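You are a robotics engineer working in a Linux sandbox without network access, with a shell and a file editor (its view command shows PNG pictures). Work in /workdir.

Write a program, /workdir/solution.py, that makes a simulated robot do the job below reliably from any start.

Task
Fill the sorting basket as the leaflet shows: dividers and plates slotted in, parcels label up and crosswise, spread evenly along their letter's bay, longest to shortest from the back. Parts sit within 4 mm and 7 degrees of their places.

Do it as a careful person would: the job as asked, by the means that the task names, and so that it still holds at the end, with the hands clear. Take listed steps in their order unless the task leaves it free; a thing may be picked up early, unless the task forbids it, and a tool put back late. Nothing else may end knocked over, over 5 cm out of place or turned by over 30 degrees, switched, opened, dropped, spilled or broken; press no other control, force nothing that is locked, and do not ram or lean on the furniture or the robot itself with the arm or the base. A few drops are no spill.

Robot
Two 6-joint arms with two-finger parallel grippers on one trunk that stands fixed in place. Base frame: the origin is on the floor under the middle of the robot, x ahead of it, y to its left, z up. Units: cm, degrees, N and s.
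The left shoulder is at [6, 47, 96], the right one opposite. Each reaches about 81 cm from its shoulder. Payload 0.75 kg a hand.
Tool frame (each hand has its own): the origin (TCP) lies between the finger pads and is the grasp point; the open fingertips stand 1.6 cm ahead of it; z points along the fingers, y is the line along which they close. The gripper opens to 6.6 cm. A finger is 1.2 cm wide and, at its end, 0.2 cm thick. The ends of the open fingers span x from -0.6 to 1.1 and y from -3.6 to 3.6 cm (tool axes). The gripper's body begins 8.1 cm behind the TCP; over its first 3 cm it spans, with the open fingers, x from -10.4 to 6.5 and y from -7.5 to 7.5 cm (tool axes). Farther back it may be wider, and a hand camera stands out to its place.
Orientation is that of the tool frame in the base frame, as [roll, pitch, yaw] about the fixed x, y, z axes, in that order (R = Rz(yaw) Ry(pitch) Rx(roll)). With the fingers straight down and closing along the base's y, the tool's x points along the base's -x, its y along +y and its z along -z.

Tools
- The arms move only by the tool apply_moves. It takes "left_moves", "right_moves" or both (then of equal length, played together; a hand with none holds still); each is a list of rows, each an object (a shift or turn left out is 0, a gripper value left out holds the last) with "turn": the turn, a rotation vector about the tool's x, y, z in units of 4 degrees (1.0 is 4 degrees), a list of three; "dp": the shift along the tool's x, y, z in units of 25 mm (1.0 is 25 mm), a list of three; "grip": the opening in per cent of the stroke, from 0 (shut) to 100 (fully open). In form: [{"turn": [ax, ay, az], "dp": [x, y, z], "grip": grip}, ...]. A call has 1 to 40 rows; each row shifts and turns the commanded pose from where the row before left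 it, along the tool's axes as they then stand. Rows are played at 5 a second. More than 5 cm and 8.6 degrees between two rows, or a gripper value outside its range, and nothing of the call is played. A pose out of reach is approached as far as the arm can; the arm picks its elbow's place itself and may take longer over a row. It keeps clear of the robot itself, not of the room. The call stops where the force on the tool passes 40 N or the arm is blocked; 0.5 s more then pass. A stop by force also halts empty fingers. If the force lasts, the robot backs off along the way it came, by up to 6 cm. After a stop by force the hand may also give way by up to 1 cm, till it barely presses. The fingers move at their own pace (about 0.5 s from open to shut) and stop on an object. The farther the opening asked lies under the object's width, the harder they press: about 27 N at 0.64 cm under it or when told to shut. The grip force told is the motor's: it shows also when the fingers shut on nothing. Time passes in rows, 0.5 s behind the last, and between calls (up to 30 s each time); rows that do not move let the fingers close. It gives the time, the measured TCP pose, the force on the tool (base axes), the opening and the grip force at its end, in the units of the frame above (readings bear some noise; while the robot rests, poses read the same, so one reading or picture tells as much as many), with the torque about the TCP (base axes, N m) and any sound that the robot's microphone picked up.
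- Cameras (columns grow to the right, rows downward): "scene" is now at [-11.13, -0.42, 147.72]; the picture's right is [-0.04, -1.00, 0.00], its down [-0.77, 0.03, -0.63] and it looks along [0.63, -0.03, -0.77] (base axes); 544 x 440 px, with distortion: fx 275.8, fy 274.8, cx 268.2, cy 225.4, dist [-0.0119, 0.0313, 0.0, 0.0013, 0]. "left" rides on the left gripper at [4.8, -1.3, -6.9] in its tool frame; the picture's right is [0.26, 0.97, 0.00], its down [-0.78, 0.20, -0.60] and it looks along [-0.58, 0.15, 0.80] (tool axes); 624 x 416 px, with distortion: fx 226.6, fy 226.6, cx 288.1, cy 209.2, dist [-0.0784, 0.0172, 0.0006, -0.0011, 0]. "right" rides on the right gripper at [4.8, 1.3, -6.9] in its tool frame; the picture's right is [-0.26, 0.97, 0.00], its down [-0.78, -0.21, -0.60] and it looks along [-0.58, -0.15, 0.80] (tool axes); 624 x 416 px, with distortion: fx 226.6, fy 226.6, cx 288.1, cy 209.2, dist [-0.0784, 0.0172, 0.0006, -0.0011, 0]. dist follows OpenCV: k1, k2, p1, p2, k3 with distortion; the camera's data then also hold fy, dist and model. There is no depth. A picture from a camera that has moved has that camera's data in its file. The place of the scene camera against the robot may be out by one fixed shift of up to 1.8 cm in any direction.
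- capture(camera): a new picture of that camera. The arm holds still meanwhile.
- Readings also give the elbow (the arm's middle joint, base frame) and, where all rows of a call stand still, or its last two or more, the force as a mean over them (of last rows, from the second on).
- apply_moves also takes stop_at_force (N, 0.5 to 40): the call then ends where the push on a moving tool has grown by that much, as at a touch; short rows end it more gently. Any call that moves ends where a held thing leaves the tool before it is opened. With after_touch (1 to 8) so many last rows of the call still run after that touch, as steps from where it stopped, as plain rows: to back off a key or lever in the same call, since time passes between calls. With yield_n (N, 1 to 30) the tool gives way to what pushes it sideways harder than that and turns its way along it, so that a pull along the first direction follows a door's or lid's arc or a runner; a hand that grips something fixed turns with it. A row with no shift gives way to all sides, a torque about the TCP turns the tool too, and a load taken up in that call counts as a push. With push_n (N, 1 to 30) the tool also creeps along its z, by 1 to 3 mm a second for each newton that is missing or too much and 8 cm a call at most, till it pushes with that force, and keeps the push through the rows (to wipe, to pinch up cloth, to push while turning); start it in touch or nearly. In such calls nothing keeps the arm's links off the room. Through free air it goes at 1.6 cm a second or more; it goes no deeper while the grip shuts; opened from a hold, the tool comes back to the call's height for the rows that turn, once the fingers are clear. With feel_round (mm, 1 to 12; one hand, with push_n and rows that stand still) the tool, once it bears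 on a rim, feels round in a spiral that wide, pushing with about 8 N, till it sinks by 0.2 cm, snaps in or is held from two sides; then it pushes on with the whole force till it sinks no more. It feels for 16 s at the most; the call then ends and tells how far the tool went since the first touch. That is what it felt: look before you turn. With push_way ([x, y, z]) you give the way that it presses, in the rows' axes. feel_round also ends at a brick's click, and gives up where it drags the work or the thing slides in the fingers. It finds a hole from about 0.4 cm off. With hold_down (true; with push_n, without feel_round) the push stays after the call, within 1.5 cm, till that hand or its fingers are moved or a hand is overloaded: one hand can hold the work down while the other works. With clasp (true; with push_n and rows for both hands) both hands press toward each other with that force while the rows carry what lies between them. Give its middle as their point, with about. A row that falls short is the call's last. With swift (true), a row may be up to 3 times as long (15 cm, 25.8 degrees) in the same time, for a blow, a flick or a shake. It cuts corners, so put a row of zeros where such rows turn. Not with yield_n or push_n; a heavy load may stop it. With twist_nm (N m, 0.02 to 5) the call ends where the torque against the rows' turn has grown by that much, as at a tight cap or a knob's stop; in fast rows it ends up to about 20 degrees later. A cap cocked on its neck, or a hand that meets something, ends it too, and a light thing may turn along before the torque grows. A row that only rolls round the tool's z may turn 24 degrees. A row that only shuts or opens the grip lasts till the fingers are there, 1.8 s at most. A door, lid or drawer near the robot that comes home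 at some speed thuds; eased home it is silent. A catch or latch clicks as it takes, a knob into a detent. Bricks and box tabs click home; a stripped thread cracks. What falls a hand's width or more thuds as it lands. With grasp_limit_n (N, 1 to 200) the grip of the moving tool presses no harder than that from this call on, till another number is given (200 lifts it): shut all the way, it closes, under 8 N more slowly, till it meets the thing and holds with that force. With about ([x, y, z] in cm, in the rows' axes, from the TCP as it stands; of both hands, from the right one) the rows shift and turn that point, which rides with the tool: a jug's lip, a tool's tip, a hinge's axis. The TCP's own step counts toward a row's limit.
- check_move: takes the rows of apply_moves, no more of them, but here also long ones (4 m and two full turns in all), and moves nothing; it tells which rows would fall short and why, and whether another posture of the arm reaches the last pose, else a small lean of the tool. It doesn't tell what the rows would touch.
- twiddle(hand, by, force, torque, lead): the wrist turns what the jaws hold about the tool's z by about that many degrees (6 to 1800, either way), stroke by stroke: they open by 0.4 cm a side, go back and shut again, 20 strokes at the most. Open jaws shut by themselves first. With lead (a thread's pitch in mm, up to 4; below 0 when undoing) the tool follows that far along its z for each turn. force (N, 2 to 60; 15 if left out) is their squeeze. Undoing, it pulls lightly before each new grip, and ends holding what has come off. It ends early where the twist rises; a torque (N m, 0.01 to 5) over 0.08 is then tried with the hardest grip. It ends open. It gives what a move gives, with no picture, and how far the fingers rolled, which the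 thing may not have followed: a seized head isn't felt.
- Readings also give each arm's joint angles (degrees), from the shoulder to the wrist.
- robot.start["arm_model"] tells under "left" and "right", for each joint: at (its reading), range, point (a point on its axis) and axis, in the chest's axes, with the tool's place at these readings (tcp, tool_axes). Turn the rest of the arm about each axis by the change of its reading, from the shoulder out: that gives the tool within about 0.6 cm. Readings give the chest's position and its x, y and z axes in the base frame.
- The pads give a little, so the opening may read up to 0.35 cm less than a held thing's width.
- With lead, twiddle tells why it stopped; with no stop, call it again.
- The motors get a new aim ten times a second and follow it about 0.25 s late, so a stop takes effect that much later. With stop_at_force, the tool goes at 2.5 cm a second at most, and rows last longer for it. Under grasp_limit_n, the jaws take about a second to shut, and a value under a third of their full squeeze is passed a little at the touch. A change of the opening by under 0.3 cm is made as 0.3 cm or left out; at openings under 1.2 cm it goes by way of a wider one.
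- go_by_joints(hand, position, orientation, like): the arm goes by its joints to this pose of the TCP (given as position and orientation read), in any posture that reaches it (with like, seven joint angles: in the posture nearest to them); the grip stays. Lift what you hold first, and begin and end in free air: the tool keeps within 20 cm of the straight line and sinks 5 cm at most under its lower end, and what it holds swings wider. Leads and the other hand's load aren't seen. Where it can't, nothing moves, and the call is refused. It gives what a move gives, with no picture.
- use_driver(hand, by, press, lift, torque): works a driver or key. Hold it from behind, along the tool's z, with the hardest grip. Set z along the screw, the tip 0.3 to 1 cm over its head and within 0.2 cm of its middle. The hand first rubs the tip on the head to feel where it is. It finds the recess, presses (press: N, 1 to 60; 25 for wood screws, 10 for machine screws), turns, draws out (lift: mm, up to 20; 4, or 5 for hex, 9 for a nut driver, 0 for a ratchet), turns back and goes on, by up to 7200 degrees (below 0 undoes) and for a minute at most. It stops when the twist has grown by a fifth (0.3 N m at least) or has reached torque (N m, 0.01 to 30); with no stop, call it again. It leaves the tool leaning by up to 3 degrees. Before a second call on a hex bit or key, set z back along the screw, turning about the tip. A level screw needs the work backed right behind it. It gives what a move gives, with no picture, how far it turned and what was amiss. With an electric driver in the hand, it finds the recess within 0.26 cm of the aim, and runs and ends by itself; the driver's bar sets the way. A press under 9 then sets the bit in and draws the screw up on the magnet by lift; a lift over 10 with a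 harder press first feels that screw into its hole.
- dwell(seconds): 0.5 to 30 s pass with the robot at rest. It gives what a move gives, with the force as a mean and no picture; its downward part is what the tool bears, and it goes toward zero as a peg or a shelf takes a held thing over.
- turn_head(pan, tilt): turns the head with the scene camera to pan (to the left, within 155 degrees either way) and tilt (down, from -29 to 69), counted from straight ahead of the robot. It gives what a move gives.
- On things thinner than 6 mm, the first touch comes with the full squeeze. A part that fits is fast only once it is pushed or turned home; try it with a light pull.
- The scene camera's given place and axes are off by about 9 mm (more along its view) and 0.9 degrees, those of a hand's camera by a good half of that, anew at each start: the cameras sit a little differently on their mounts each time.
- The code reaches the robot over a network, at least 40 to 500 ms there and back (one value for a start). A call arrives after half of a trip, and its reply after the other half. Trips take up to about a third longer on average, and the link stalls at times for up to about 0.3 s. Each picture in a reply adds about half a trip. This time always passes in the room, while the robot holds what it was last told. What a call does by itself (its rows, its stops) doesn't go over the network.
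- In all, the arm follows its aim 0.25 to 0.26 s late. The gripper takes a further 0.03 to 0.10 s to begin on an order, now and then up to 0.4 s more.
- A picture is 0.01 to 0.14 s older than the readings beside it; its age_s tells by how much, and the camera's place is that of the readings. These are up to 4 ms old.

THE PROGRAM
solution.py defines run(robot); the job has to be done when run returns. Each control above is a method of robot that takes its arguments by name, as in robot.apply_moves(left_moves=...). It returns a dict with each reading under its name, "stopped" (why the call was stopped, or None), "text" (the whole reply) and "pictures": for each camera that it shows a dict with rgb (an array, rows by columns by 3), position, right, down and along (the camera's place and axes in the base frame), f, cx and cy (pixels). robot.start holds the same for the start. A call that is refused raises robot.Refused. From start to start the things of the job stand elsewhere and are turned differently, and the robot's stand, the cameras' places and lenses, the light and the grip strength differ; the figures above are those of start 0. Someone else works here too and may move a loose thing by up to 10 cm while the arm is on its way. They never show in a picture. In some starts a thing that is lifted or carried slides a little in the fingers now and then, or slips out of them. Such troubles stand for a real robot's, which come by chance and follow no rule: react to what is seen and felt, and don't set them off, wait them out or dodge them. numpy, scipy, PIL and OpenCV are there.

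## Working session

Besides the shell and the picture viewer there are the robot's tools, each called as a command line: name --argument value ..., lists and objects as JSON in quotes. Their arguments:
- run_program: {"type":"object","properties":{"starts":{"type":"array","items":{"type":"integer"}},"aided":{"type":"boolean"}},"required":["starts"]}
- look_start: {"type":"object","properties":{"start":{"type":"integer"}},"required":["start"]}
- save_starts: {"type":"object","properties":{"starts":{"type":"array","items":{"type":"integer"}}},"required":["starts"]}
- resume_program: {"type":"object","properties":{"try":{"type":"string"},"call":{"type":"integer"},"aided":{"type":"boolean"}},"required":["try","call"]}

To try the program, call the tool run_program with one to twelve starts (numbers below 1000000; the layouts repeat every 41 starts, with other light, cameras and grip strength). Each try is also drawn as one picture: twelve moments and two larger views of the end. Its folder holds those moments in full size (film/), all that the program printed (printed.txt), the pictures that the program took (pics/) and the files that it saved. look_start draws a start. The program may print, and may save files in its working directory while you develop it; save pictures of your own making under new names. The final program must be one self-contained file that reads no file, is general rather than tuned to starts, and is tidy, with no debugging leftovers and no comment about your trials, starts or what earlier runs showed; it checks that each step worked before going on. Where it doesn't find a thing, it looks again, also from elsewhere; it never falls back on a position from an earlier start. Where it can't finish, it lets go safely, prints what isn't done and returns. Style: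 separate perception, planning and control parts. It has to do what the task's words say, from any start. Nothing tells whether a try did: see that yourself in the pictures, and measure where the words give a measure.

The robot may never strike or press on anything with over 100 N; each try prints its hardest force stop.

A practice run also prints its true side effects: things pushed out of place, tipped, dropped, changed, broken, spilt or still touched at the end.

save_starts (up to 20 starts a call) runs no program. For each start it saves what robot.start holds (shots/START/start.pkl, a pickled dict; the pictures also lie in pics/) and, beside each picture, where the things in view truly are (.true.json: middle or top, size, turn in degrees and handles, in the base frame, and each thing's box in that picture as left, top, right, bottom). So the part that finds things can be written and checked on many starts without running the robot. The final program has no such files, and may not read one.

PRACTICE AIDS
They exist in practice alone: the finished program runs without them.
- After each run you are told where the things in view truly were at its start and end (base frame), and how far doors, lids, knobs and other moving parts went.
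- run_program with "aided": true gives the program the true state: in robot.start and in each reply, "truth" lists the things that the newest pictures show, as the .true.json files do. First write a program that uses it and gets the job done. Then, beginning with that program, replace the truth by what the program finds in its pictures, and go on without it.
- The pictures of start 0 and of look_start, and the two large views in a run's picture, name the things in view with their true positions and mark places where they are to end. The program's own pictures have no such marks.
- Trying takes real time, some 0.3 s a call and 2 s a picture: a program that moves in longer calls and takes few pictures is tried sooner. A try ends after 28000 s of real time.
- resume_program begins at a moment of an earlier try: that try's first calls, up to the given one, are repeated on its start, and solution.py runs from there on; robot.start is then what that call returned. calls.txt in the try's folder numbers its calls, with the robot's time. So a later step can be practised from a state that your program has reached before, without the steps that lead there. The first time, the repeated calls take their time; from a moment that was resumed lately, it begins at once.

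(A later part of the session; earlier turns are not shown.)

```bash
cd /workdir && cat src/54_basket_plans.py src/60_arm.py src/62_rig.py
```

```text
# ======================================================================================================================
# Planning: sliding the basket within reach, and feeling for a slot
# ======================================================================================================================

RIM_BACK = 6.0  # how far from the rim a hand waits
# How far the basket may come toward the robot, over the board's edge, and still stand firm while a part is put in.
FARTHEST_SLIDE = {"divider": 15.0, "plate": 17.0, "parcel": 15.0}


def can_slide(world, goal):
    """Whether the basket gets to the goal without meeting anything on the board."""
    points = np.vstack([apply(pose, box_edges(-half, half, 1.0)) for pose, half in world.boxes() + world.stands
                        if not world.in_basket(pose)])
    local = apply(inverse(blend(world.basket, goal)), points)
    return not (abs(local[..., :2]) < FLOOR_HALF + 1.0 + 0.2 * (local[..., 2:]).clip(0)).all(axis=-1).any()


def working_places(world, kind="parcel"):
    """Places to which the basket may be slid to bring it within reach, the usual one first."""
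    x, y = world.home[:2, 3]
    usual = np.array([np.clip(40 - x, -13, 0), np.clip(-3 - y, -2, 2)])
    shifts = np.column_stack(grid(np.clip(usual[0] + [0, -2, -4, 5], -FARTHEST_SLIDE[kind], 0), range(-4, 5, 2)))
    shifts = np.vstack([usual, np.unique(shifts, axis=0)])
    return [place for place in world.home @ shift(*shifts.T) if can_slide(world, place)]


def best_working_place(world, part):
    """The basket's place at which a part is most easily brought into it, with the cost of that."""
    best = np.inf, world.basket
    for place in working_places(world, part.kind):
        trial = world.with_basket(place)
        planner, pose = Planner(trial, part, trial.target(part)), trial.poses[part]
        cost = 0.0 if planner.drag_from(pose) else planner.from_rest(pose)[1]
        best = min(best, (cost + 0.3 * difference(place, world.basket)[0], place), key=lambda option: option[0])
    return best


def rim_grip(hand, start, goal):
    """A hand's pose in the basket frame for pinching its own half of the front rim at both poses of the basket."""
    y, lean, roll = grid((13.0, 10.0), range(-40, 41, 10), (90, -90))
    grips = shift(RIM_PINCH[0], SIDE[hand] * y, RIM_PINCH[1]) @ turn("x", 180 + lean) @ turn("z", roll) @ shift(*-PAD)
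    tools = blend(start, goal, 4.0)[:, None] @ grips
    tools = np.concatenate([[start @ grips @ shift(z=-RIM_BACK), start @ grips], tools, tools[-1:] @ shift(z=-RIM_BACK)])
    costs = joint_cost(solve_joints(hand, np.swapaxes(tools, 0, 1))) + 0.03 * abs(lean) - 0.2 * y
    costs[(apply(grips, BODY_POINTS[hand])[..., 1] * SIDE[hand]).min(axis=1) < 1.8] = np.inf
    if not np.isfinite(costs.min()):
        raise Trouble(f"the basket's rim is out of the {hand} hand's reach")
    return grips[np.argmin(costs)]


def carried_along(pose, before, after):
    """A level pose as two hands that hold it have moved it, given their tools before and after."""
    old, new = (apply(np.array(tools), [PAD])[:, 0] @ [1, 1j, 0] for tools in (before, after))
    spin = np.angle((new[1] - new[0]) / (old[1] - old[0]))
    offset = new.mean() - old.mean() * np.exp(1j * spin)
    return flat_pose(offset.real, offset.imag, 0, np.degrees(spin)) @ pose


class SlotSearch:
    """Where a slot may truly lie, given the places at which the foot of a part did not go in. All in the slot's frame."""

    CATCH, SCATTER = 0.13, 0.17

    def __init__(self, part):
        self.foot = shift(z=-part.size[2] / 2)
        self.ends = np.array([(-0.45, 0, 0), (0.45, 0, 0)]) * part.size
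        across, more = grid(*[np.arange(-0.6, 0.61, 0.05)] * 2)
        if part.kind == "plate":
            self.offsets = shift(more, across)
        else:
            self.offsets = flat_pose(0, across, 0, np.degrees(more / self.ends[1, 0]))
        self.along_counts = part.kind == "plate"
        self.chances = (1 + (across ** 2 + more ** 2) / 0.3 ** 2) ** -2.5

    def _nearness(self, offset, width):
        gaps = (apply(self.offsets, self.ends) - apply(offset, self.ends)[..., None, :, :]) * [self.along_counts, 1, 0]
        return np.exp(-0.5 * (gaps ** 2).sum(axis=-1).max(axis=-1) / width ** 2)

    def failed_at(self, foot):
        self.chances *= 1 - 0.85 * self._nearness(foot, self.CATCH)

    def best_guess(self):
        """The likeliest pose of the slot."""
        return self.offsets[np.argmax(self._nearness(self.offsets, self.SCATTER) @ self.chances)]


# ======================================================================================================================
# Control: one arm
# ======================================================================================================================

class Slack:
    """Learns how far each joint rests from its command: it sags under weight and trails by its friction."""

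    # For each joint: a constant part, a part for each kg cm of weight, the trail, and the trail for each kg cm.
    TYPICAL = np.array([(0, 0, 0.12, 0), (0, 0.0095, 0.1, 0.006), (0, 0.009, 0.4, 0), (0, 0.04, 0.2, 0),
                        (0, 0.03, 0.2, 0), (0, 0, 0.2, 0)])
    SPREAD = np.array([(0.05, 0, 0.1, 0), (0.2, 0.002, 0.2, 0.002), (0.2, 0.004, 0.2, 0.002), (0.1, 0.02, 0.1, 0.01),
                       (0.15, 0.02, 0.1, 0.01), (0.05, 0, 0.1, 0)])
    SCATTER = np.array([0.13, 0.2, 0.3, 0.2, 0.22, 0.22])

    def __init__(self, hand):
        self.hand = hand
        self.weights = self.TYPICAL.copy()
        self.doubt = np.array([np.diag(row ** 2) for row in self.SPREAD])

    def _terms(self, joints, direction):
        moment = gravity_moments(self.hand, joints)
        return np.stack([np.ones_like(moment), moment, -direction + 0 * moment, -direction * abs(moment)], axis=-1)

    def predict(self, joints, direction=0.0):
        """Reading minus command, for joints that move in these directions; 0 stands for a joint that stays."""
        return (self._terms(joints, direction) * self.weights).sum(axis=-1)

    def learn(self, joints, direction, seen):
        for joint, terms in enumerate(self._terms(joints, direction)):
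            if direction[joint]:
                self.doubt[joint, 0, 0] += 0.02 ** 2
                spread = self.doubt[joint] @ terms
                gain = spread / (terms @ spread + self.SCATTER[joint] ** 2)
                self.weights[joint] += gain * np.clip(seen[joint] - terms @ self.weights[joint], -0.8, 0.8)
                self.doubt[joint] -= np.outer(gain, spread)


def play(robot, commands, **options):
    """Plays joint commands as rows, given for one arm or for both."""
    rows = {arm.hand + "_moves": arm.rows(mine) for arm, mine in commands.items()}
    count = max(map(len, rows.values()))
    rows = {name: mine + [{"dp": [0, 0, 0]}] * (count - len(mine)) for name, mine in rows.items()}
    for first in range(0, count, 40):
        reply = robot.apply_moves(**{name: mine[first:first + 40] for name, mine in rows.items()}, **options)
        for arm, mine in commands.items():
            arm.read(reply)
            arm.command = arm.at_ease if reply["stopped"] else mine[-1]
        if reply["stopped"]:
            raise Trouble(f"a move was stopped: {reply['stopped']}")


class Arm:
    """Moves one arm to true tool poses, making up for its errors, sag and friction."""

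    def __init__(self, robot, hand, calibration):
        self.robot, self.hand, self.calibration = robot, hand, calibration
        self.slack = Slack(hand)
        self.reading = self.opening = None
        self.read(robot.start)
        self.command = self.at_ease

    def read(self, reply):
        self.reading = solve_joints(self.hand, read_tool(reply, self.hand), np.inf)
        self.opening = reply[self.hand + "_width"]

    @property
    def at_ease(self):
        """The command under which the arm stays where it is and presses on nothing."""
        return self.reading - self.slack.predict(self.reading)

    @property
    def model(self):
        return self.calibration.models[self.hand]

    @property
    def joints(self):
        return self.model.joints(self.reading)

    @property
    def tool(self):
        return self.model.tool(self.reading)

    def rows(self, commands):
        poses = tool_pose(self.hand, np.vstack([self.command, commands]))
        stops = [poses[0], *np.concatenate([blend(a, b, 4.9, 8.5) for a, b in zip(poses, poses[1:])])]
        steps = [to_vector(inverse(a) @ b) for a, b in zip(stops, stops[1:])]
        return [{"dp": (step[:3] / 2.5).tolist(), "turn": (step[3:] / 4).tolist()} for step in steps]

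    def commands_under_load(self, motions):
        """Commands that take the tool along with these motions of the room, keeping the lead that a load needs."""
        path = solve_joints(self.hand, motions @ self.tool)
        if np.isnan(path).any():
            raise Trouble(f"the {self.hand} arm cannot reach there")
        return self.command + self.model.reading(path) - self.reading

    def relax(self):
        play(self.robot, {self: [self.at_ease]})

    def follow(self, path, speed=4.0, free=True, **options):
        """Runs along a path of true joint angles at up to this many cm a row. In free air it learns its slack."""
        start = self.reading
        path = np.vstack([start, self.model.reading(np.atleast_2d(path))])
        reach = np.r_[0, np.cumsum(np.linalg.norm(np.diff(path, axis=0) * JOINT_LEVER, axis=1) + 1e-9)]
        easing = [speed / 2] if reach[-1] > speed else []
        steps = easing + [speed] * int(np.ceil(max(reach[-1] / speed - 1, 0))) + easing + [speed / 4]
        stations = np.cumsum(steps) / sum(steps) * reach[-1]
        aims = np.column_stack([np.interp(stations, reach, column) for column in path.T])
        direction, reached, directions = np.zeros(6), start, []
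        for aim in aims:
            moves = (abs(aim - reached) > 0.1) | ((aim - reached) * direction > 0)
            direction, reached = np.where(moves, np.sign(aim - reached), direction), np.where(moves, aim, reached)
            directions.append(direction)
        play(self.robot, {self: aims - self.slack.predict(aims, np.array(directions))}, **options)
        if free:
            if not alike(*tool_pose(self.hand, np.array([self.reading, aims[-1]])), 1.3, 6.0):
                self.relax()
                raise Trouble(f"something is in the way of the {self.hand} arm")
            last_stretch = aims[-1] - np.vstack([start, aims])[-4:][0]
            self.slack.learn(self.reading, direction * (last_stretch * direction > 0.7), self.reading - self.command)

    def through(self, poses, speed=2.0, **options):
        """Moves the tool through those of the poses that it can reach."""
        path = solve_joints(self.hand, np.asarray(poses))
        path = path[~np.isnan(path).any(axis=1)]
        if not len(path):
            raise Trouble(f"the {self.hand} arm cannot reach there")
        self.follow(path, speed, **options)

    def line(self, goal, speed=2.0, **options):
        self.through(blend(self.tool, goal), speed, **options)

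    def draw_up(self, height):
        """Raises the tool in steps so short that it cannot pull hard. Tells whether it got that high."""
        start = self.tool
        while (risen := (self.tool - start)[2, 3]) < height:
            self.line(shift(z=risen + 1.3) @ start, 0.9, free=False)
            if (self.tool - start)[2, 3] < risen + 0.4:
                self.relax()
                return False
        return True

    def settle(self, goal, tolerance, point=(0, 0, 0), tries=8, free=True):
        """Corrects the pose until a point of the tool is within the tolerances (x, y, z and the turns about them).

        Every command lands with some scatter, so only the joints that are worth it are moved.
        """
        def error(reading):
            tool = self.model.tool(reading)
            place = apply(goal, [point])[0] - apply(tool, [point])[0]
            return np.r_[place, to_vector(goal @ inverse(tool))[3:]] / tolerance

        choices = [np.array(choice, bool) for choice in itertools.product((0, 1), repeat=6)][1:]
        for _ in range(tries):
            wrong = error(self.reading)
            if max(np.hypot(*wrong[:2]), *abs(wrong[2:])) < 1:
                return
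            effect = np.column_stack([(wrong - error(self.reading + 0.1 * axis)) / 0.1 for axis in np.eye(6)])
            scatter = ((effect * Slack.SCATTER) ** 2).sum(axis=0)
            steps = np.zeros((len(choices), 6))
            for step, choice in zip(steps, choices):
                part = effect[:, choice]
                step[choice] = np.linalg.solve(part.T @ part + 0.1 * np.eye(choice.sum()), part.T @ wrong)
            step = steps[np.argmin(((steps @ effect.T - wrong) ** 2).sum(axis=1) + 0.5 * (steps != 0) @ scatter)]
            before, direction = self.reading, np.sign(step)
            play(self.robot, {self: [before + step - self.slack.predict(before, direction)]})
            if free:
                self.slack.learn(self.reading, direction, self.reading - self.command)

    def grip(self, opening, limit=200.0):
        """Opens or shuts the fingers, pressing with no more than the limit."""
        row = {"grip": float(np.clip(100 * opening / FULL_OPENING, 0, 100))}
        self.read(self.robot.apply_moves(**{self.hand + "_moves": [row]}, grasp_limit_n=limit))


# ======================================================================================================================
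# Control: both arms in the known world
# ======================================================================================================================

@dataclass
class Held:
    part: Part
    grip: np.ndarray  # the tool's pose in the part's frame
    width: float
    origin: np.ndarray  # the pose from which the part was taken

    def __post_init__(self):
        self.first_grip = self.grip

    @property
    def final_grip(self):
        """The grip once the part is in place. A slot swings a plate back a little about the line between the fingers."""
        give = 0.0 if self.part.kind != "plate" else 10.0 if self.width > 1 else 3.0
        swing = to_vector(inverse(self.grip) @ self.first_grip)[4]
        return self.grip @ shift(*PAD) @ turn("y", np.clip(swing, -give, give)) @ shift(*-PAD)


class Rig:
    """Takes the hands where they are wanted, one at a time, with the other arm out of the way."""

    PARKING = {hand: solve_joints(hand, shift(31, 46 * SIDE[hand], 108) @ turn("y", 180)) for hand in HANDS}

    def __init__(self, robot):
        self.robot = robot
        self.calibration = Calibration(robot.start)
        self.arms = {hand: Arm(robot, hand, self.calibration) for hand in HANDS}
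        self.held = dict.fromkeys(HANDS)
        self.world = None

    def holder(self):
        return next((hand for hand in HANDS if self.held[hand]), None)

    def points(self, hand):
        """Points on the gripper and on what it holds, in the tool frame."""
        points, held = gripper_points(hand, self.arms[hand].opening), self.held[hand]
        return np.vstack([points, held_points(held.part, held.grip)]) if held else points

    def obstacles(self, hand):
        obstacles, rival = Obstacles(self.world), other(hand)
        arm, held = self.arms[rival], self.held[rival]
        if not self.parked(rival):
            to_tool = inverse(arm.tool)
            obstacles.airborne.append(lambda p: gripper_distance(rival, apply(to_tool, p), arm.opening, arm.opening))
            if held:
                half = held.part.size / 2
                obstacles.airborne.append(lambda p: box_distance(apply(held.grip @ to_tool, p), -half, half))
        return obstacles

    def parked(self, hand):
        return travel(self.arms[hand].joints, self.PARKING[hand]) < 9

    def speed(self, hand):
        return 3.0 if self.held[hand] else 4.5

    def route(self, hand, joints):
        arm = self.arms[hand]
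        arm.follow(plan_route(self.obstacles(hand), hand, arm.joints, joints, self.points(hand)), self.speed(hand))

    def park(self, *hands):
        for hand in sorted(hands, key=lambda hand: -self.arms[hand].tool[2, 3]):
            if not self.parked(hand):
                self.route(hand, self.PARKING[hand])

    def go(self, hand, tool):
        self.park(other(hand))
        self.route(hand, solve_joints(hand, tool))

    def open(self, hand, opening=FULL_OPENING):
        if abs(self.arms[hand].opening - opening) > 0.2:
            self.arms[hand].grip(opening)

    def viewpoints(self, hand, target, distances, lowest=0.0):
        obstacles = self.obstacles(hand) if self.held[other(hand)] else Obstacles(self.world)
        return find_viewpoints(obstacles, hand, self.arms[hand].model.mount, np.asarray(target, float), distances,
                               self.points(hand), lowest)

    def go_to_view(self, hand, viewpoints, costs):
        """Goes to the cheapest viewpoint to which the arm has a route. Tells whether there is one."""
        arm = self.arms[hand]
        for best in np.argsort(costs + 0.02 * travel(viewpoints.joints, arm.joints))[:min(np.isfinite(costs).sum(), 4)]:
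            if not self.held[other(hand)]:
                self.park(other(hand))
            try:
                route = plan_route(self.obstacles(hand), hand, arm.joints, viewpoints.joints[best], self.points(hand))
            except Trouble:
                continue
            arm.follow(route, self.speed(hand))
            return True
        return False
```

```bash
cd /workdir && cat src/63_eyes.py
```

```text
# ======================================================================================================================
# Control: where to look
# ======================================================================================================================

class Eyes:
    """Takes the cameras to what has to be seen, and enters what they show in the world."""

    SURVEY = {"left": ((-11, 29), (-11, 41), (1, 41), (1, 29), (13, 29), (13, 41)),
              "right": ((-11, -28), (-8, -38), (8, -38), (2, -27), (12, -27))}  # on the board

    def __init__(self, rig):
        self.rig = rig
        self.tints = {}
        self.scene_error = np.eye(4)
        self.vouched_for = set()  # parts that have just been seen well

    @property
    def world(self):
        return self.rig.world

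    def picture(self, hand):
        view = View(self.rig.robot.capture(camera=hand)["pictures"][hand], hand, self.rig.arms[hand].opening)
        view.board_tint = self.tints.get(hand)
        return self.rig.calibration.correct(view)

    def overview(self):
        return View(self.rig.robot.capture(camera="scene")["pictures"]["scene"])

    def look_at(self, point, hands=HANDS, earlier=(), lowest=0.0):
        """A near and steep picture of a point, from another side than the earlier ones, or None."""
        choices = []
        for hand in hands:
            options = self.rig.viewpoints(hand, point, (22, 26, 31), lowest)
            costs = 0.2 * options.distance + 0.002 * options.tilt ** 2
            for view in earlier:
                costs = costs + 8 * ramp(options.sight @ unit(point - view.pose[:3, 3]), 0.85, 1.0)
            choices.append((costs.min(initial=np.inf) + 3 * self.rig.parked(hand), hand, options, costs))
        for _, hand, options, costs in sorted(choices, key=lambda choice: choice[0]):
            if self.rig.go_to_view(hand, options, costs):
                return self.picture(hand)
        return None

    # The basket

    def find_basket(self):
        """Finds the basket, and learns from its floor where the hands and their cameras truly are."""
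        rig, rough = self.rig, spot_basket(View(self.rig.robot.start["pictures"]["scene"]))
        for pan, tilt in ((0, 50), (15, 45), (-15, 45), (0, 60)):
            if rough is None:
                rig.robot.turn_head(pan=pan, tilt=tilt)
                rough = spot_basket(self.overview())
        if rough is None:
            raise Trouble("the basket is not to be seen")
        rig.world = World(rough)
        rig.park(*HANDS)
        for hand in HANDS:
            rig.open(hand)
        if self.study_floor(7, doubt=5.0, lowest=BASKET_FLOOR + 18) < 4:
            raise Trouble("a hand's camera does not make out the basket's floor")
        for hand in 2 * HANDS:
            basket = rig.calibration.add_fingers(hand)
            if basket is not None:
                self.world.basket = basket
        self.world.home = self.world.basket
        self.scene_error = self.world.basket @ inverse(rough)

    def study_floor(self, count, doubt, lowest=0.0):
        """Refines the calibration by looks at the basket's floor. Tells how many were good for the worse hand."""
        self.rig.calibration.new_basket_place(self.world.basket)
        return min([self._study_floor(hand, count, doubt, lowest) for hand in sorted(HANDS, key=self.rig.parked)])

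    def _study_floor(self, hand, count, doubt, lowest):
        calibration, good = self.rig.calibration, 0
        tried = [sighting.view.joints for sighting, _ in calibration.sightings if sighting.view.hand == hand]
        spots = itertools.cycle(((0, 0), (4, 8), (4, -8), (-4, 6), (-4, -6)))
        for spot in itertools.islice(spots, 2 * count + 2):
            options = self.rig.viewpoints(hand, (self.world.basket @ shift(*spot))[:3, 3], (22, 26, 30, 35), lowest)
            novelty = np.min([np.linalg.norm((options.joints - joints) * [2, 1.5, 1, 1, 1, 0.5], axis=1)
                              for joints in tried] + [np.full(len(options.joints), 90.0)], axis=0)
            if not self.rig.go_to_view(hand, options, 0.3 * options.distance + 0.002 * options.tilt ** 2 - 0.1 * novelty):
                continue
            view = self.picture(hand)
            tried.append(view.joints)
            sighting = sight_floor(view, self.world.basket, doubt if good < 3 else 1.5)
            basket = calibration.add(sighting) if sighting and sighting.certain else None
            if basket is not None:
                self.world.move_basket(basket)
                good += 1
                if good == count:
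                    break
        return good

    def track_basket(self, view, **options):
        """Corrects the basket's pose from a view. Tells whether the view showed it."""
        basket = sight_basket(view, self.world.basket, **options)
        if basket is not None:
            self.world.move_basket(basket)
        return basket is not None

    def track_basket_by_both(self):
        """Corrects the basket's pose by the mean of what both hands' cameras show."""
        poses = [sight_basket(self.picture(hand), self.world.basket, doubt=0.5, trust=6.0) for hand in HANDS]
        if poses := [pose for pose in poses if pose is not None]:
            self.world.move_basket(levelled(np.mean(poses, axis=0), BASKET_FLOOR))

    def relocate_basket(self):
        """Finds the basket anew, first from afar and then from near by. Gives the last view."""
        self.rig.park(*HANDS)
        rough, views = spot_basket(self.overview()), []
        if rough is not None and not alike(self.scene_error @ rough, self.world.basket, 2.0, 6.0):
            self.world.move_basket(self.scene_error @ rough)
        for spot in ((0, 0), (-5, 0), (-3, 11), (-3, -11), (4, 11), (4, -11)):
            if view := self.look_at((self.world.basket @ shift(*spot))[:3, 3], earlier=views):
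                views.append(view)
                if self.track_basket(view, trust=0.0):
                    return view
        if not (views and self.track_basket(views[0])):
            raise Trouble("the basket's floor is not to be seen")
        return views[0]

    # Parts at rest

    def missing(self):
        held = [held.part for held in self.rig.held.values() if held]
        return [part for part in PARTS if part not in self.world.poses and part not in held]

    def survey(self):
        """Finds the parts on the board on both sides of the basket."""
        world, zones = self.world, []
        for hand in sorted(HANDS, key=self.rig.parked):
            points = apply(world.board, [(x, y, 3.0) for x, y in self.SURVEY[hand]])
            views = list(filter(None, (self.look_at(point, [hand], lowest=BOARD_TOP + 15) for point in points)))
            if not views:
                raise Trouble(f"the {hand} hand's camera does not get to see the board")
            self.tints[hand] = board_tint(views, world)
            for view in views:
                view.board_tint = self.tints[hand]
            zones.append(Zone(views, (world.board @ shift(0, 34 * SIDE[hand]))[:3, 3], 26.0))
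        find_parts(zones, PARTS, world)
        world.add_stands()
        world.sort_dividers()

    def search(self, part, near):
        """Looks for a part round a point, and then all over the table. Tells whether it is found."""
        if part.kind != "parcel" and self.world.in_basket(shift(*near)) and self.world.is_vacant(self.world.target(part)):
            self.world.poses[part] = self.world.target(part)
            self.measure(part)
            if part in self.world.poses:
                return True
        spots = apply(self.world.board, np.column_stack(grid((-12, 2, 16, 28), range(-49, 50, 14), (0,))))
        spots = spots[self.world.on_table(spots)]
        spots = spots[np.argsort(np.linalg.norm((spots - near)[:, :2], axis=1))]
        return self._find_at(part, near, 3) or any(self._find_at(part, spot, 2) for spot in spots)

    def _find_at(self, part, spot, looks):
        spot, views = np.r_[spot[:2], self.world.ground(spot) + 3.0], []
        while len(views) < looks and (view := self.look_at(spot, earlier=views)):
            views.append(view)
        if views:
            find_parts([Zone(views, spot, 12.0)], self.missing(), self.world)
        if part in self.world.poses:
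            self.vouched_for.add(part)
        return part in self.world.poses

    def confirm(self, part, hand):
        """Corrects the pose of the part under a hand. Tells whether it is there, and else takes a better look."""
        view, vouched_for = self.picture(hand), part in self.vouched_for
        self.vouched_for.discard(part)
        if self.world.in_basket(self.world.poses[part]):
            self.track_basket(view)
        pose = refit_resting(view, part, self.world)
        if pose is not None:
            self.world.poses[part] = pose
        elif not vouched_for:
            self.measure(part)
            self.vouched_for |= {part} & self.world.poses.keys()
        return pose is not None or vouched_for

    def measure(self, part, view=None):
        """Measures where a part lies, in a view or in better ones. Forgets it if it is gone. Gives the last view."""
        world, views = self.world, []
        for looks in range(3):
            if looks or not view:
                view = self.look_at(world.poses[part][:3, 3], earlier=views) or view
                views += [view] if view else []
            if view and (not world.in_basket(world.poses[part]) or self.track_basket(view) or looks == 2):
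                pose = refit_resting(view, part, world)
                if pose is not None:
                    world.settle(part, pose)
                    return view
        world.forget(part)
        return view

    # Parts in the hand

    def watch(self, hand):
        """Brings the free hand's camera to see the face, an edge and the foot of a held plate. Tells whether it did."""
        looker, held = other(hand), self.rig.held[hand]
        pose = self.rig.arms[hand].tool @ inverse(held.grip)
        self.rig.open(looker)
        options = self.rig.viewpoints(looker, (pose @ shift(z=-2.0))[:3, 3], (20, 24, 29))
        costs = 0.15 * options.distance + 10 * ((abs(options.sight @ pose[:3, :3]) - 0.57) ** 2).sum(axis=1)
        costs[options.sight[:, 1] * SIDE[looker] > -0.25] = np.inf
        return self.rig.go_to_view(looker, options, costs + 2.0 * (options.sight[:, 0] < 0))

    def held_pose(self, view, hand, lowest=0.0):
        """Where a view shows the part that a hand holds, or None. A plate has to be seen from the other hand."""
        held, arm = self.rig.held[hand], self.rig.arms[hand]
        pose = arm.tool @ inverse(held.grip)
        if held.part.kind == "parcel":
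            return refit_held_parcel(view, held.part, pose, arm.tool)
        if held.part.kind == "plate" and view.hand != hand:
            return refit_held_plate(view, held.part, pose, arm.tool, arm.opening, lowest)
        return None

    def check_grip(self, hand, looker=None):
        """Corrects what is known of how a hand holds its part. Gives the picture."""
        view = self.picture(looker or hand)
        pose = self.held_pose(view, hand)
        if pose is not None:
            self.rig.held[hand].grip = inverse(pose) @ self.rig.arms[hand].tool
        return view
```

```bash
cd /workdir && cat src/64_handling.py src/70_job.py
```

```text
# ======================================================================================================================
# Control: taking, passing, placing and inserting parts
# ======================================================================================================================

SQUEEZE = {"parcel": 15.0, "plate": 200.0, "divider": 200.0}
LIGHT_SQUEEZE = 6.0
SLOT_DEPTH = {"parcel": 0.0, "plate": POCKET_TOP - POCKET_FLOOR, "divider": RIB_TOP}
AS_PLANNED = (0.4, 5.0)  # how far things may lie from where a plan has them


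def centred(grip):
    """The grip after the fingers have squared the part up and pushed it to their middle."""
    axis = np.argmax(abs(grip[:3, 1]))
    closing = np.eye(3)[axis] * np.sign(grip[axis, 1])
    rotation = Rotation.from_rotvec(np.cross(grip[:3, 1], closing)).as_matrix() @ grip[:3, :3]
    return make_pose(rotation, apply(grip, [PAD])[0] * (closing == 0) - rotation @ PAD)


class Handler:
    """Carries out the steps of a plan. A step ends early where a look shows that the plan no longer holds."""

    def __init__(self, rig, eyes):
        self.rig, self.eyes, self.world = rig, eyes, rig.world
        self.drag_lead = collections.defaultdict(shift)  # how far beyond its place each parcel has to be dragged

    def _spans(self, hand, width):
        return max(width - 0.45, 0.1) < self.rig.arms[hand].opening < width + 0.25

    def _check_hold(self, hand):
        held = self.rig.held[hand]
        if not self._spans(hand, held.width):
            raise Trouble(f"the {held.part.name} has slipped out of the fingers")

    def _shut_on(self, hand, held):
        self.rig.arms[hand].grip(0, SQUEEZE[held.part.kind])
        self.rig.held[hand] = held if self._spans(hand, held.width) else None
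        return self.rig.held[hand] is not None

    def _withdraw(self, reach):
        arm = self.rig.arms[reach.hand]
        self.rig.held[reach.hand] = None
        arm.grip(reach.opening)
        arm.through(way_up(arm.tool, reach.lift)[1:])

    def _straddle(self, part, reach):
        """Brings the open fingers round a part. Gives the tool's aim, or None if the part is not as planned."""
        rig, hand, arm = self.rig, reach.hand, self.rig.arms[reach.hand]
        rig.open(hand)
        rig.go(hand, way_up(reach.tool, reach.lift)[-1])
        if not self.eyes.confirm(part, hand) or not alike(self.world.poses[part], reach.pose, *AS_PLANNED):
            return None
        way = way_up(self.world.poses[part] @ inverse(reach.pose) @ reach.tool, reach.lift)
        rig.open(hand, reach.opening)
        arm.through(way[-2:2:-1], 2.5)
        arm.settle(way[3], (0.25, 0.25, 0.4, 2, 2, 2), tries=3)
        arm.through(way[2::-1], 1.5)
        arm.settle(way[0], (0.2, 0.2, 0.15, 1.5, 1.5, 1.0), tries=3)
        return way[0]

    def _leave(self, part, reach, pose):
        """Lets go of a part at a pose, and measures where it has come to rest."""
        self.world.poses[part] = pose
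        self._withdraw(reach)
        self.rig.open(reach.hand)
        self.eyes.measure(part, self.eyes.picture(reach.hand))

    def pick(self, part, reach):
        if self._straddle(part, reach) is None:
            return
        arm, origin = self.rig.arms[reach.hand], self.world.poses[part]
        held = Held(part, centred(inverse(origin) @ arm.tool), reach.width, origin)
        self.world.forget(part)
        if not self._shut_on(reach.hand, held):
            self._withdraw(reach)
            raise Trouble(f"the fingers missed the {part.name}")
        way = way_up(arm.tool, reach.lift, part)
        if not arm.draw_up(min(SLOT_DEPTH[part.kind], reach.lift - 2)):
            self._leave(part, reach, origin)
            raise Trouble(f"the {part.name} sticks")
        arm.through(way[way[:, 2, 3] > arm.tool[2, 3] + 0.3], 1.5)

    def drag(self, part, reach):
        """Takes light hold of a parcel that lies near its place, and drags it there."""
        world, arm, aim = self.world, self.rig.arms[reach.hand], self._straddle(part, reach)
        if aim is None:
            return
        grip = inverse(world.poses[part]) @ aim
        along = (inverse(aim) @ arm.tool)[:3, 3] * [1, 0, 1]
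        goal = self.drag_lead[part] @ world.target(part) @ grip @ shift(*along)
        arm.grip(0, LIGHT_SQUEEZE)
        arm.line(goal, 0.7, free=False)
        arm.settle(goal, (0.07, 0.07, 0.2, 2, 2, 1.2), inverse(grip)[:3, 3], free=False)
        self._leave(part, reach, world.target(part))
        if world.in_place(part, 0.7, 10.0):
            self.drag_lead[part] = shift(*0.7 * (world.target(part) - world.poses[part])[:2, 3]) @ self.drag_lead[part]

    def put(self, reach):
        """Sets the held part down or slots it in, and measures where it has come to rest."""
        rig, world, hand, arm = self.rig, self.world, reach.hand, self.rig.arms[reach.hand]
        held, basket, inside = rig.held[hand], world.basket, world.in_basket(reach.pose)
        part = held.part

        def look(looker):
            """Gives the part's place and the tool's pose for it, as they now are."""
            self._check_hold(hand)
            view = self.eyes.check_grip(hand, looker)
            if inside:
                self.eyes.track_basket(view)
            moved = world.basket @ inverse(basket) if inside else np.eye(4)
            return moved @ reach.pose, moved @ reach.tool @ inverse(reach.grip) @ held.final_grip

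        rig.go(hand, way_up(reach.tool, reach.lift, part)[-1])
        pose, tool = look(hand)
        if not alike(tool, reach.tool, *AS_PLANNED):
            return
        way, above = way_up(tool, reach.lift, part), shift(z=SLOT_DEPTH[part.kind] + 0.8) @ tool
        arm.through([*way[way[:, 2, 3] > above[2, 3] + 1][-2::-1], above])
        middle = inverse(held.grip)[:3, 3]
        arm.settle(above, (0.2, 0.2, 0.3, 2, 2, 2), middle, tries=3)
        if part.kind == "parcel":
            pose, tool = look(hand)
            arm.line(shift(z=0.12) @ tool, 1.0)
            arm.settle(shift(z=0.12) @ tool, (0.1, 0.1, 0.12, 2, 2, 1.5), middle)
        else:
            looker = other(hand) if part.kind == "plate" and self.eyes.watch(hand) else hand
            pose = self._insert(reach, looker, look)
            rig.park(other(hand))
        self._leave(part, reach, pose)

    def _insert(self, reach, looker, look):
        """Dips the held part at the likeliest places of its slot until it goes in. Gives the slot's pose."""
        arm, held = self.rig.arms[reach.hand], self.rig.held[reach.hand]
        search, depth = SlotSearch(held.part), SLOT_DEPTH[held.part.kind]
        for _ in range(12):
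            seat, tool = look(looker)
            if not alike(tool, reach.tool, 1.0, 7.0):
                raise Trouble(f"the {held.part.name} has turned in the fingers")
            aim = seat @ search.best_guess()
            tool, to_foot = aim @ held.final_grip, inverse(held.grip) @ search.foot
            entry = shift(*(aim @ search.foot - tool @ to_foot)[:3, 3]) @ tool
            arm.line(shift(z=depth + 0.5) @ entry, 1.0, free=False)
            arm.settle(shift(z=depth + 0.5) @ entry, (0.08, 0.08, 0.2, 0.8, 0.8, 0.5), to_foot[:3, 3], tries=5)
            arm.line(shift(z=depth - 0.2) @ entry, 0.7, free=False)
            met = inverse(seat) @ arm.tool @ to_foot
            arm.line(shift(z=depth - 0.85) @ entry, 0.7, free=False)
            if (arm.tool - entry)[2, 3] < depth - 0.45:
                arm.line(shift(z=-0.25) @ tool, 0.8, free=False)
                if (arm.tool - tool)[2, 3] < 0.25 * depth and self._is_seated(reach.hand, looker, seat):
                    return seat
            search.failed_at(met)
            arm.line(shift(z=depth + 0.7) @ entry, 1.0, free=False)
        raise Trouble(f"the {held.part.name} does not go in")

    def _is_seated(self, hand, looker, seat):
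        """Whether a part that has gone down is in its slot, rather than beside it."""
        arm, held = self.rig.arms[hand], self.rig.held[hand]
        arm.relax()
        if looker == hand:
            return True
        pose = self.eyes.held_pose(self.eyes.picture(looker), hand, lowest=seat[2, 3] - 0.8)
        pose = arm.tool @ inverse(held.final_grip) if pose is None else pose
        return (abs(apply(inverse(seat) @ pose, [(0, 0, -1.2)])[0, :2]) < 0.42).all()

    def hand_over(self, giver, step):
        rig, taker, held = self.rig, step.hand, self.rig.held[giver]
        arm, planned = rig.arms[taker], held.grip
        rig.go(giver, step.pose @ held.grip)
        rig.open(taker)
        rig.route(taker, solve_joints(taker, step.pose @ step.grip @ shift(z=-HANDOVER_BACK)))
        self._check_hold(giver)
        self.eyes.check_grip(giver)
        self.eyes.check_grip(giver, looker=taker)
        if not alike(held.grip, planned, *AS_PLANNED):
            return
        pose, leaver = rig.arms[giver].tool @ inverse(held.grip), taker
        tool = pose @ step.grip
        rig.open(taker, min(step.width + 2 * HANDOVER_GAP, FULL_OPENING))
        try:
            arm.line(tool @ shift(z=-3.0), 2.0)
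            arm.settle(tool @ shift(z=-3.0), (0.2, 0.2, 0.2, 2, 2, 2), tries=3)
            arm.line(tool, 1.2)
            arm.settle(tool, (0.15, 0.15, 0.15, 2, 2, 2), tries=3)
            if not self._shut_on(taker, Held(held.part, centred(inverse(pose) @ arm.tool), step.width, held.origin)):
                raise Trouble(f"the {taker} hand missed the {held.part.name}")
            leaver = giver
        finally:
            rig.held[leaver] = None
            rig.arms[leaver].grip((held if leaver == giver else step).width + 2 * HANDOVER_GAP)
            rig.arms[leaver].line(rig.arms[leaver].tool @ shift(z=-HANDOVER_BACK), 2.0)

    def slide_basket(self, goal, tolerance):
        """Slides the basket by its front rim until it is within a length and an angle of the goal."""
        rig, world, before = self.rig, self.world, self.world.basket
        grips = {hand: rim_grip(hand, before, goal) for hand in HANDS}
        rig.park(*HANDS)
        for hand, grip in grips.items():
            rig.open(hand, 4.5)
            rig.route(hand, solve_joints(hand, before @ grip @ shift(z=-RIM_BACK)))
            self.eyes.track_basket(self.eyes.picture(hand))
        if not alike(world.basket, before, 1.0, 3.0):
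            raise Trouble("the basket has moved")
        with contextlib.ExitStack() as afterwards:
            for hand, arm in rig.arms.items():
                arm.line(world.basket @ grips[hand])
                afterwards.callback(self._leave_rim, hand)
                arm.settle(world.basket @ grips[hand], (0.15, 0.15, 0.15, 2, 2, 1))
            for arm in rig.arms.values():
                arm.grip(0)
                afterwards.callback(arm.relax)
                if abs(arm.opening - RIM_WIDTH) > 0.6:
                    raise Trouble("the fingers missed the basket's rim")
            self._steer_basket(goal, tolerance)
        self.eyes.relocate_basket()

    def _steer_basket(self, goal, tolerance):
        """Moves the held basket in ever shorter stretches, for friction lets it be steered only while it slides."""
        world, arms = self.world, self.rig.arms.values()
        ahead = goal[:2, 0] * np.sign((goal - world.basket)[:2, 3] @ goal[:2, 0] + 1e-9)
        for _ in range(14):
            if alike(world.basket, goal, *tolerance):
                return
            left = max((goal - world.basket)[:2, 3] @ ahead, 0.0)
            motions = blend(world.basket, shift(*-ahead * min(0.3 * left, 3.0)) @ goal, 0.5) @ inverse(world.basket)
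            before = [arm.tool for arm in arms]
            play(self.rig.robot, {arm: arm.commands_under_load(motions) for arm in arms})
            world.move_basket(carried_along(world.basket, before, [arm.tool for arm in arms]))
            self.eyes.track_basket_by_both()

    def _leave_rim(self, hand):
        arm = self.rig.arms[hand]
        arm.grip(4.5)
        arm.line(arm.tool @ shift(z=-RIM_BACK))
        self.rig.open(hand)

    def back_off(self):
        """After trouble: notes a part that is no longer held, and lifts the hands clear of what is round them."""
        rig = self.rig
        for hand, arm in rig.arms.items():
            held, arm.slack = rig.held[hand], Slack(hand)
            if held:
                arm.grip(0, SQUEEZE[held.part.kind])
                if not self._spans(hand, held.width):
                    self.world.last_seen[held.part] = (arm.tool @ inverse(held.grip))[:3, 3]
                    rig.held[hand] = held = None
            if Obstacles(self.world).clearance(apply(arm.tool, rig.points(hand))) < 2.2 or arm.tool[2, 3] < 84:
                arm.through(way_up(arm.tool, 10.0, held and held.part)[1:], 1.5)
            if not held:
                rig.open(hand)

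    def lay_down(self, hand):
        """Lowers the held part to whatever is under it, and lets go."""
        arm, held = self.rig.arms[hand], self.rig.held[hand]
        points = apply(arm.tool, self.rig.points(hand))
        room = (points[:, 2] - Relief(self.world).at(points)).min()
        with contextlib.suppress(Trouble):
            arm.line(shift(z=-room) @ arm.tool, 1.0, free=False, stop_at_force=12)
        self.world.last_seen[held.part] = arm.tool[:3, 3]
        self._withdraw(Reach(hand, None, held.grip, held.width, arm.tool, held.width + 1.5, 10.0))


# ======================================================================================================================
# The job
# ======================================================================================================================

class NoWay(Exception):
    """A part is not to be found, or cannot be brought to its place."""


class Job:
    """Does the leaflet's steps in their order, and tries again where something goes wrong."""

    WELL_PLACED, PLACED = (0.2, 3.5), (0.31, 5.5)
    MOST_STEPS, MOST_TROUBLES = 24, 5  # for one part at a time

    def __init__(self, robot):
        self.mishaps = (Trouble, robot.Refused, ValueError, cv2.error)
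        self.rig = Rig(robot)
        self.eyes = Eyes(self.rig)
        self.world = self.handler = None
        self.drags, self.slides = collections.Counter(), collections.Counter()

    def attempt(self, action, *arguments):
        """Runs an action, and gets the hands clear if it fails. Tells whether it ran to its end."""
        try:
            action(*arguments)
            return True
        except self.mishaps as mishap:
            print(f"trouble: {mishap}")
        if self.handler:
            with contextlib.suppress(*self.mishaps):
                self.handler.back_off()
                self.eyes.relocate_basket()
        return False

    def prepare(self):
        if not self.handler:
            self.eyes.find_basket()
            self.world, self.handler = self.rig.world, Handler(self.rig, self.eyes)
        self.eyes.survey()
        for part in PARTS:
            if part not in self.world.poses:
                self.eyes.search(part, self.last_seen(part))

    def last_seen(self, part):
        """Where to begin looking for a part. One that has not been seen yet may be hidden behind the basket."""
        return self.world.last_seen.get(part, (self.world.board @ shift(BOARD_HALF[0]))[:3, 3])

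    def bring_basket_near(self):
        """Slides the basket to where the hands reach all of it."""
        places = working_places(self.world)
        if places and not alike(self.world.basket, places[0], 2.5, 6.0):
            self.handler.slide_basket(places[0], (0.6, 1.0))
            self.eyes.study_floor(3, doubt=2.0)

    def return_basket(self):
        if not alike(self.world.basket, self.world.home, 0.25, 0.7):
            self.handler.slide_basket(self.world.home, (0.08, 0.2))

    def is_done(self, part):
        return self.world.in_place(part, *(self.WELL_PLACED if self.drags[part] < 2 else self.PLACED))

    def step(self, part):
        """Takes the next step toward a part's place."""
        world, hand = self.world, self.rig.holder()
        if hand:
            return self.carry_on(hand)
        if part not in world.poses:
            if not self.eyes.search(part, self.last_seen(part)):
                raise NoWay(f"the {part.name} is not to be found")
            return
        planner = Planner(world, part, world.target(part))
        reach = planner.drag_from(world.poses[part]) if self.drags[part] % 6 < 5 else None
        if reach or world.in_place(part, *self.PLACED):
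            self.drags[part] += 1
            return reach and self.handler.drag(part, reach)
        reach, cost = planner.from_rest(world.poses[part])
        if cost > 30 and self.slides[part] < 2:
            cost_there, place = best_working_place(world, part)
            if cost_there < cost - 5 and not alike(place, world.basket, 1.0, 3.0):
                self.slides[part] += 1
                return self.handler.slide_basket(place, (0.3, 1.0))
        if not reach:
            raise NoWay(f"no way to bring the {part.name} to its place")
        self.handler.pick(part, reach)

    def carry_on(self, hand):
        held = self.rig.held[hand]
        planner = Planner(self.world, held.part, self.world.target(held.part))
        step = planner.from_hand(hand, held.final_grip, held.width)
        if isinstance(step, Handover):
            return self.handler.hand_over(hand, step)
        self.handler.put(step or planner.set_down(hand, held.final_grip, held.width, held.origin))
        self.drags[held.part] = 0

    def set_down(self, hand):
        held = self.rig.held[hand]
        planner = Planner(self.world, held.part, self.world.target(held.part))
        self.handler.put(planner.set_down(hand, held.final_grip, held.width, held.origin))

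    def let_go(self):
        for way in (self.set_down, self.set_down, self.set_down, self.handler.lay_down):
            if self.rig.holder():
                self.attempt(way, self.rig.holder())

    def bring(self, part):
        troubles = 0
        try:
            for _ in range(self.MOST_STEPS):
                if not self.is_done(part) and troubles < self.MOST_TROUBLES:
                    troubles += not self.attempt(self.step, part)
        except NoWay as reason:
            print(reason)
        self.let_go()

    def review(self):
        """Measures all parts once more, and takes a closer look at those that are not in place."""
        view = self.eyes.relocate_basket()
        for part in PARTS:
            if self.world.in_place(part, 1.0, 10.0):
                view = self.eyes.measure(part, view)
            if part in self.world.poses and part in self.undone():
                view = self.eyes.measure(part) or view

    def undone(self):
        return [part for part in PARTS if not (self.world and self.world.in_place(part, *self.PLACED))]

    def fill(self):
        """Goes through the leaflet's steps, and again for what is not in place after that."""
        for _ in range(3):
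            for step in (DIVIDERS, PLATES, PARCELS):
                if todo := [part for part in self.undone() if part in step]:
                    self.attempt(self.bring_basket_near)
                for part in todo:
                    self.bring(part)
            self.attempt(self.review)
            if not self.undone():
                return

    def put_basket_back(self):
        """Returns the basket to where it stood. Tells whether all in it has stayed in place."""
        undone, before = self.undone(), self.world.basket
        for _ in range(3):
            self.attempt(self.return_basket)
        if self.world.basket is not before:
            self.attempt(self.review)
        return set(self.undone()) <= set(undone)

    def run(self):
        if any(self.attempt(self.prepare) for _ in range(3)):
            for _ in range(3):
                self.fill()
                if self.put_basket_back():
                    break
        if self.world:
            self.attempt(self.rig.park, *HANDS)
        undone = ", ".join(part.name for part in self.undone())
        print(f"Not in place: {undone}." if undone else "The basket is filled as the leaflet shows.")


def run(robot):
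    Job(robot).run()
```

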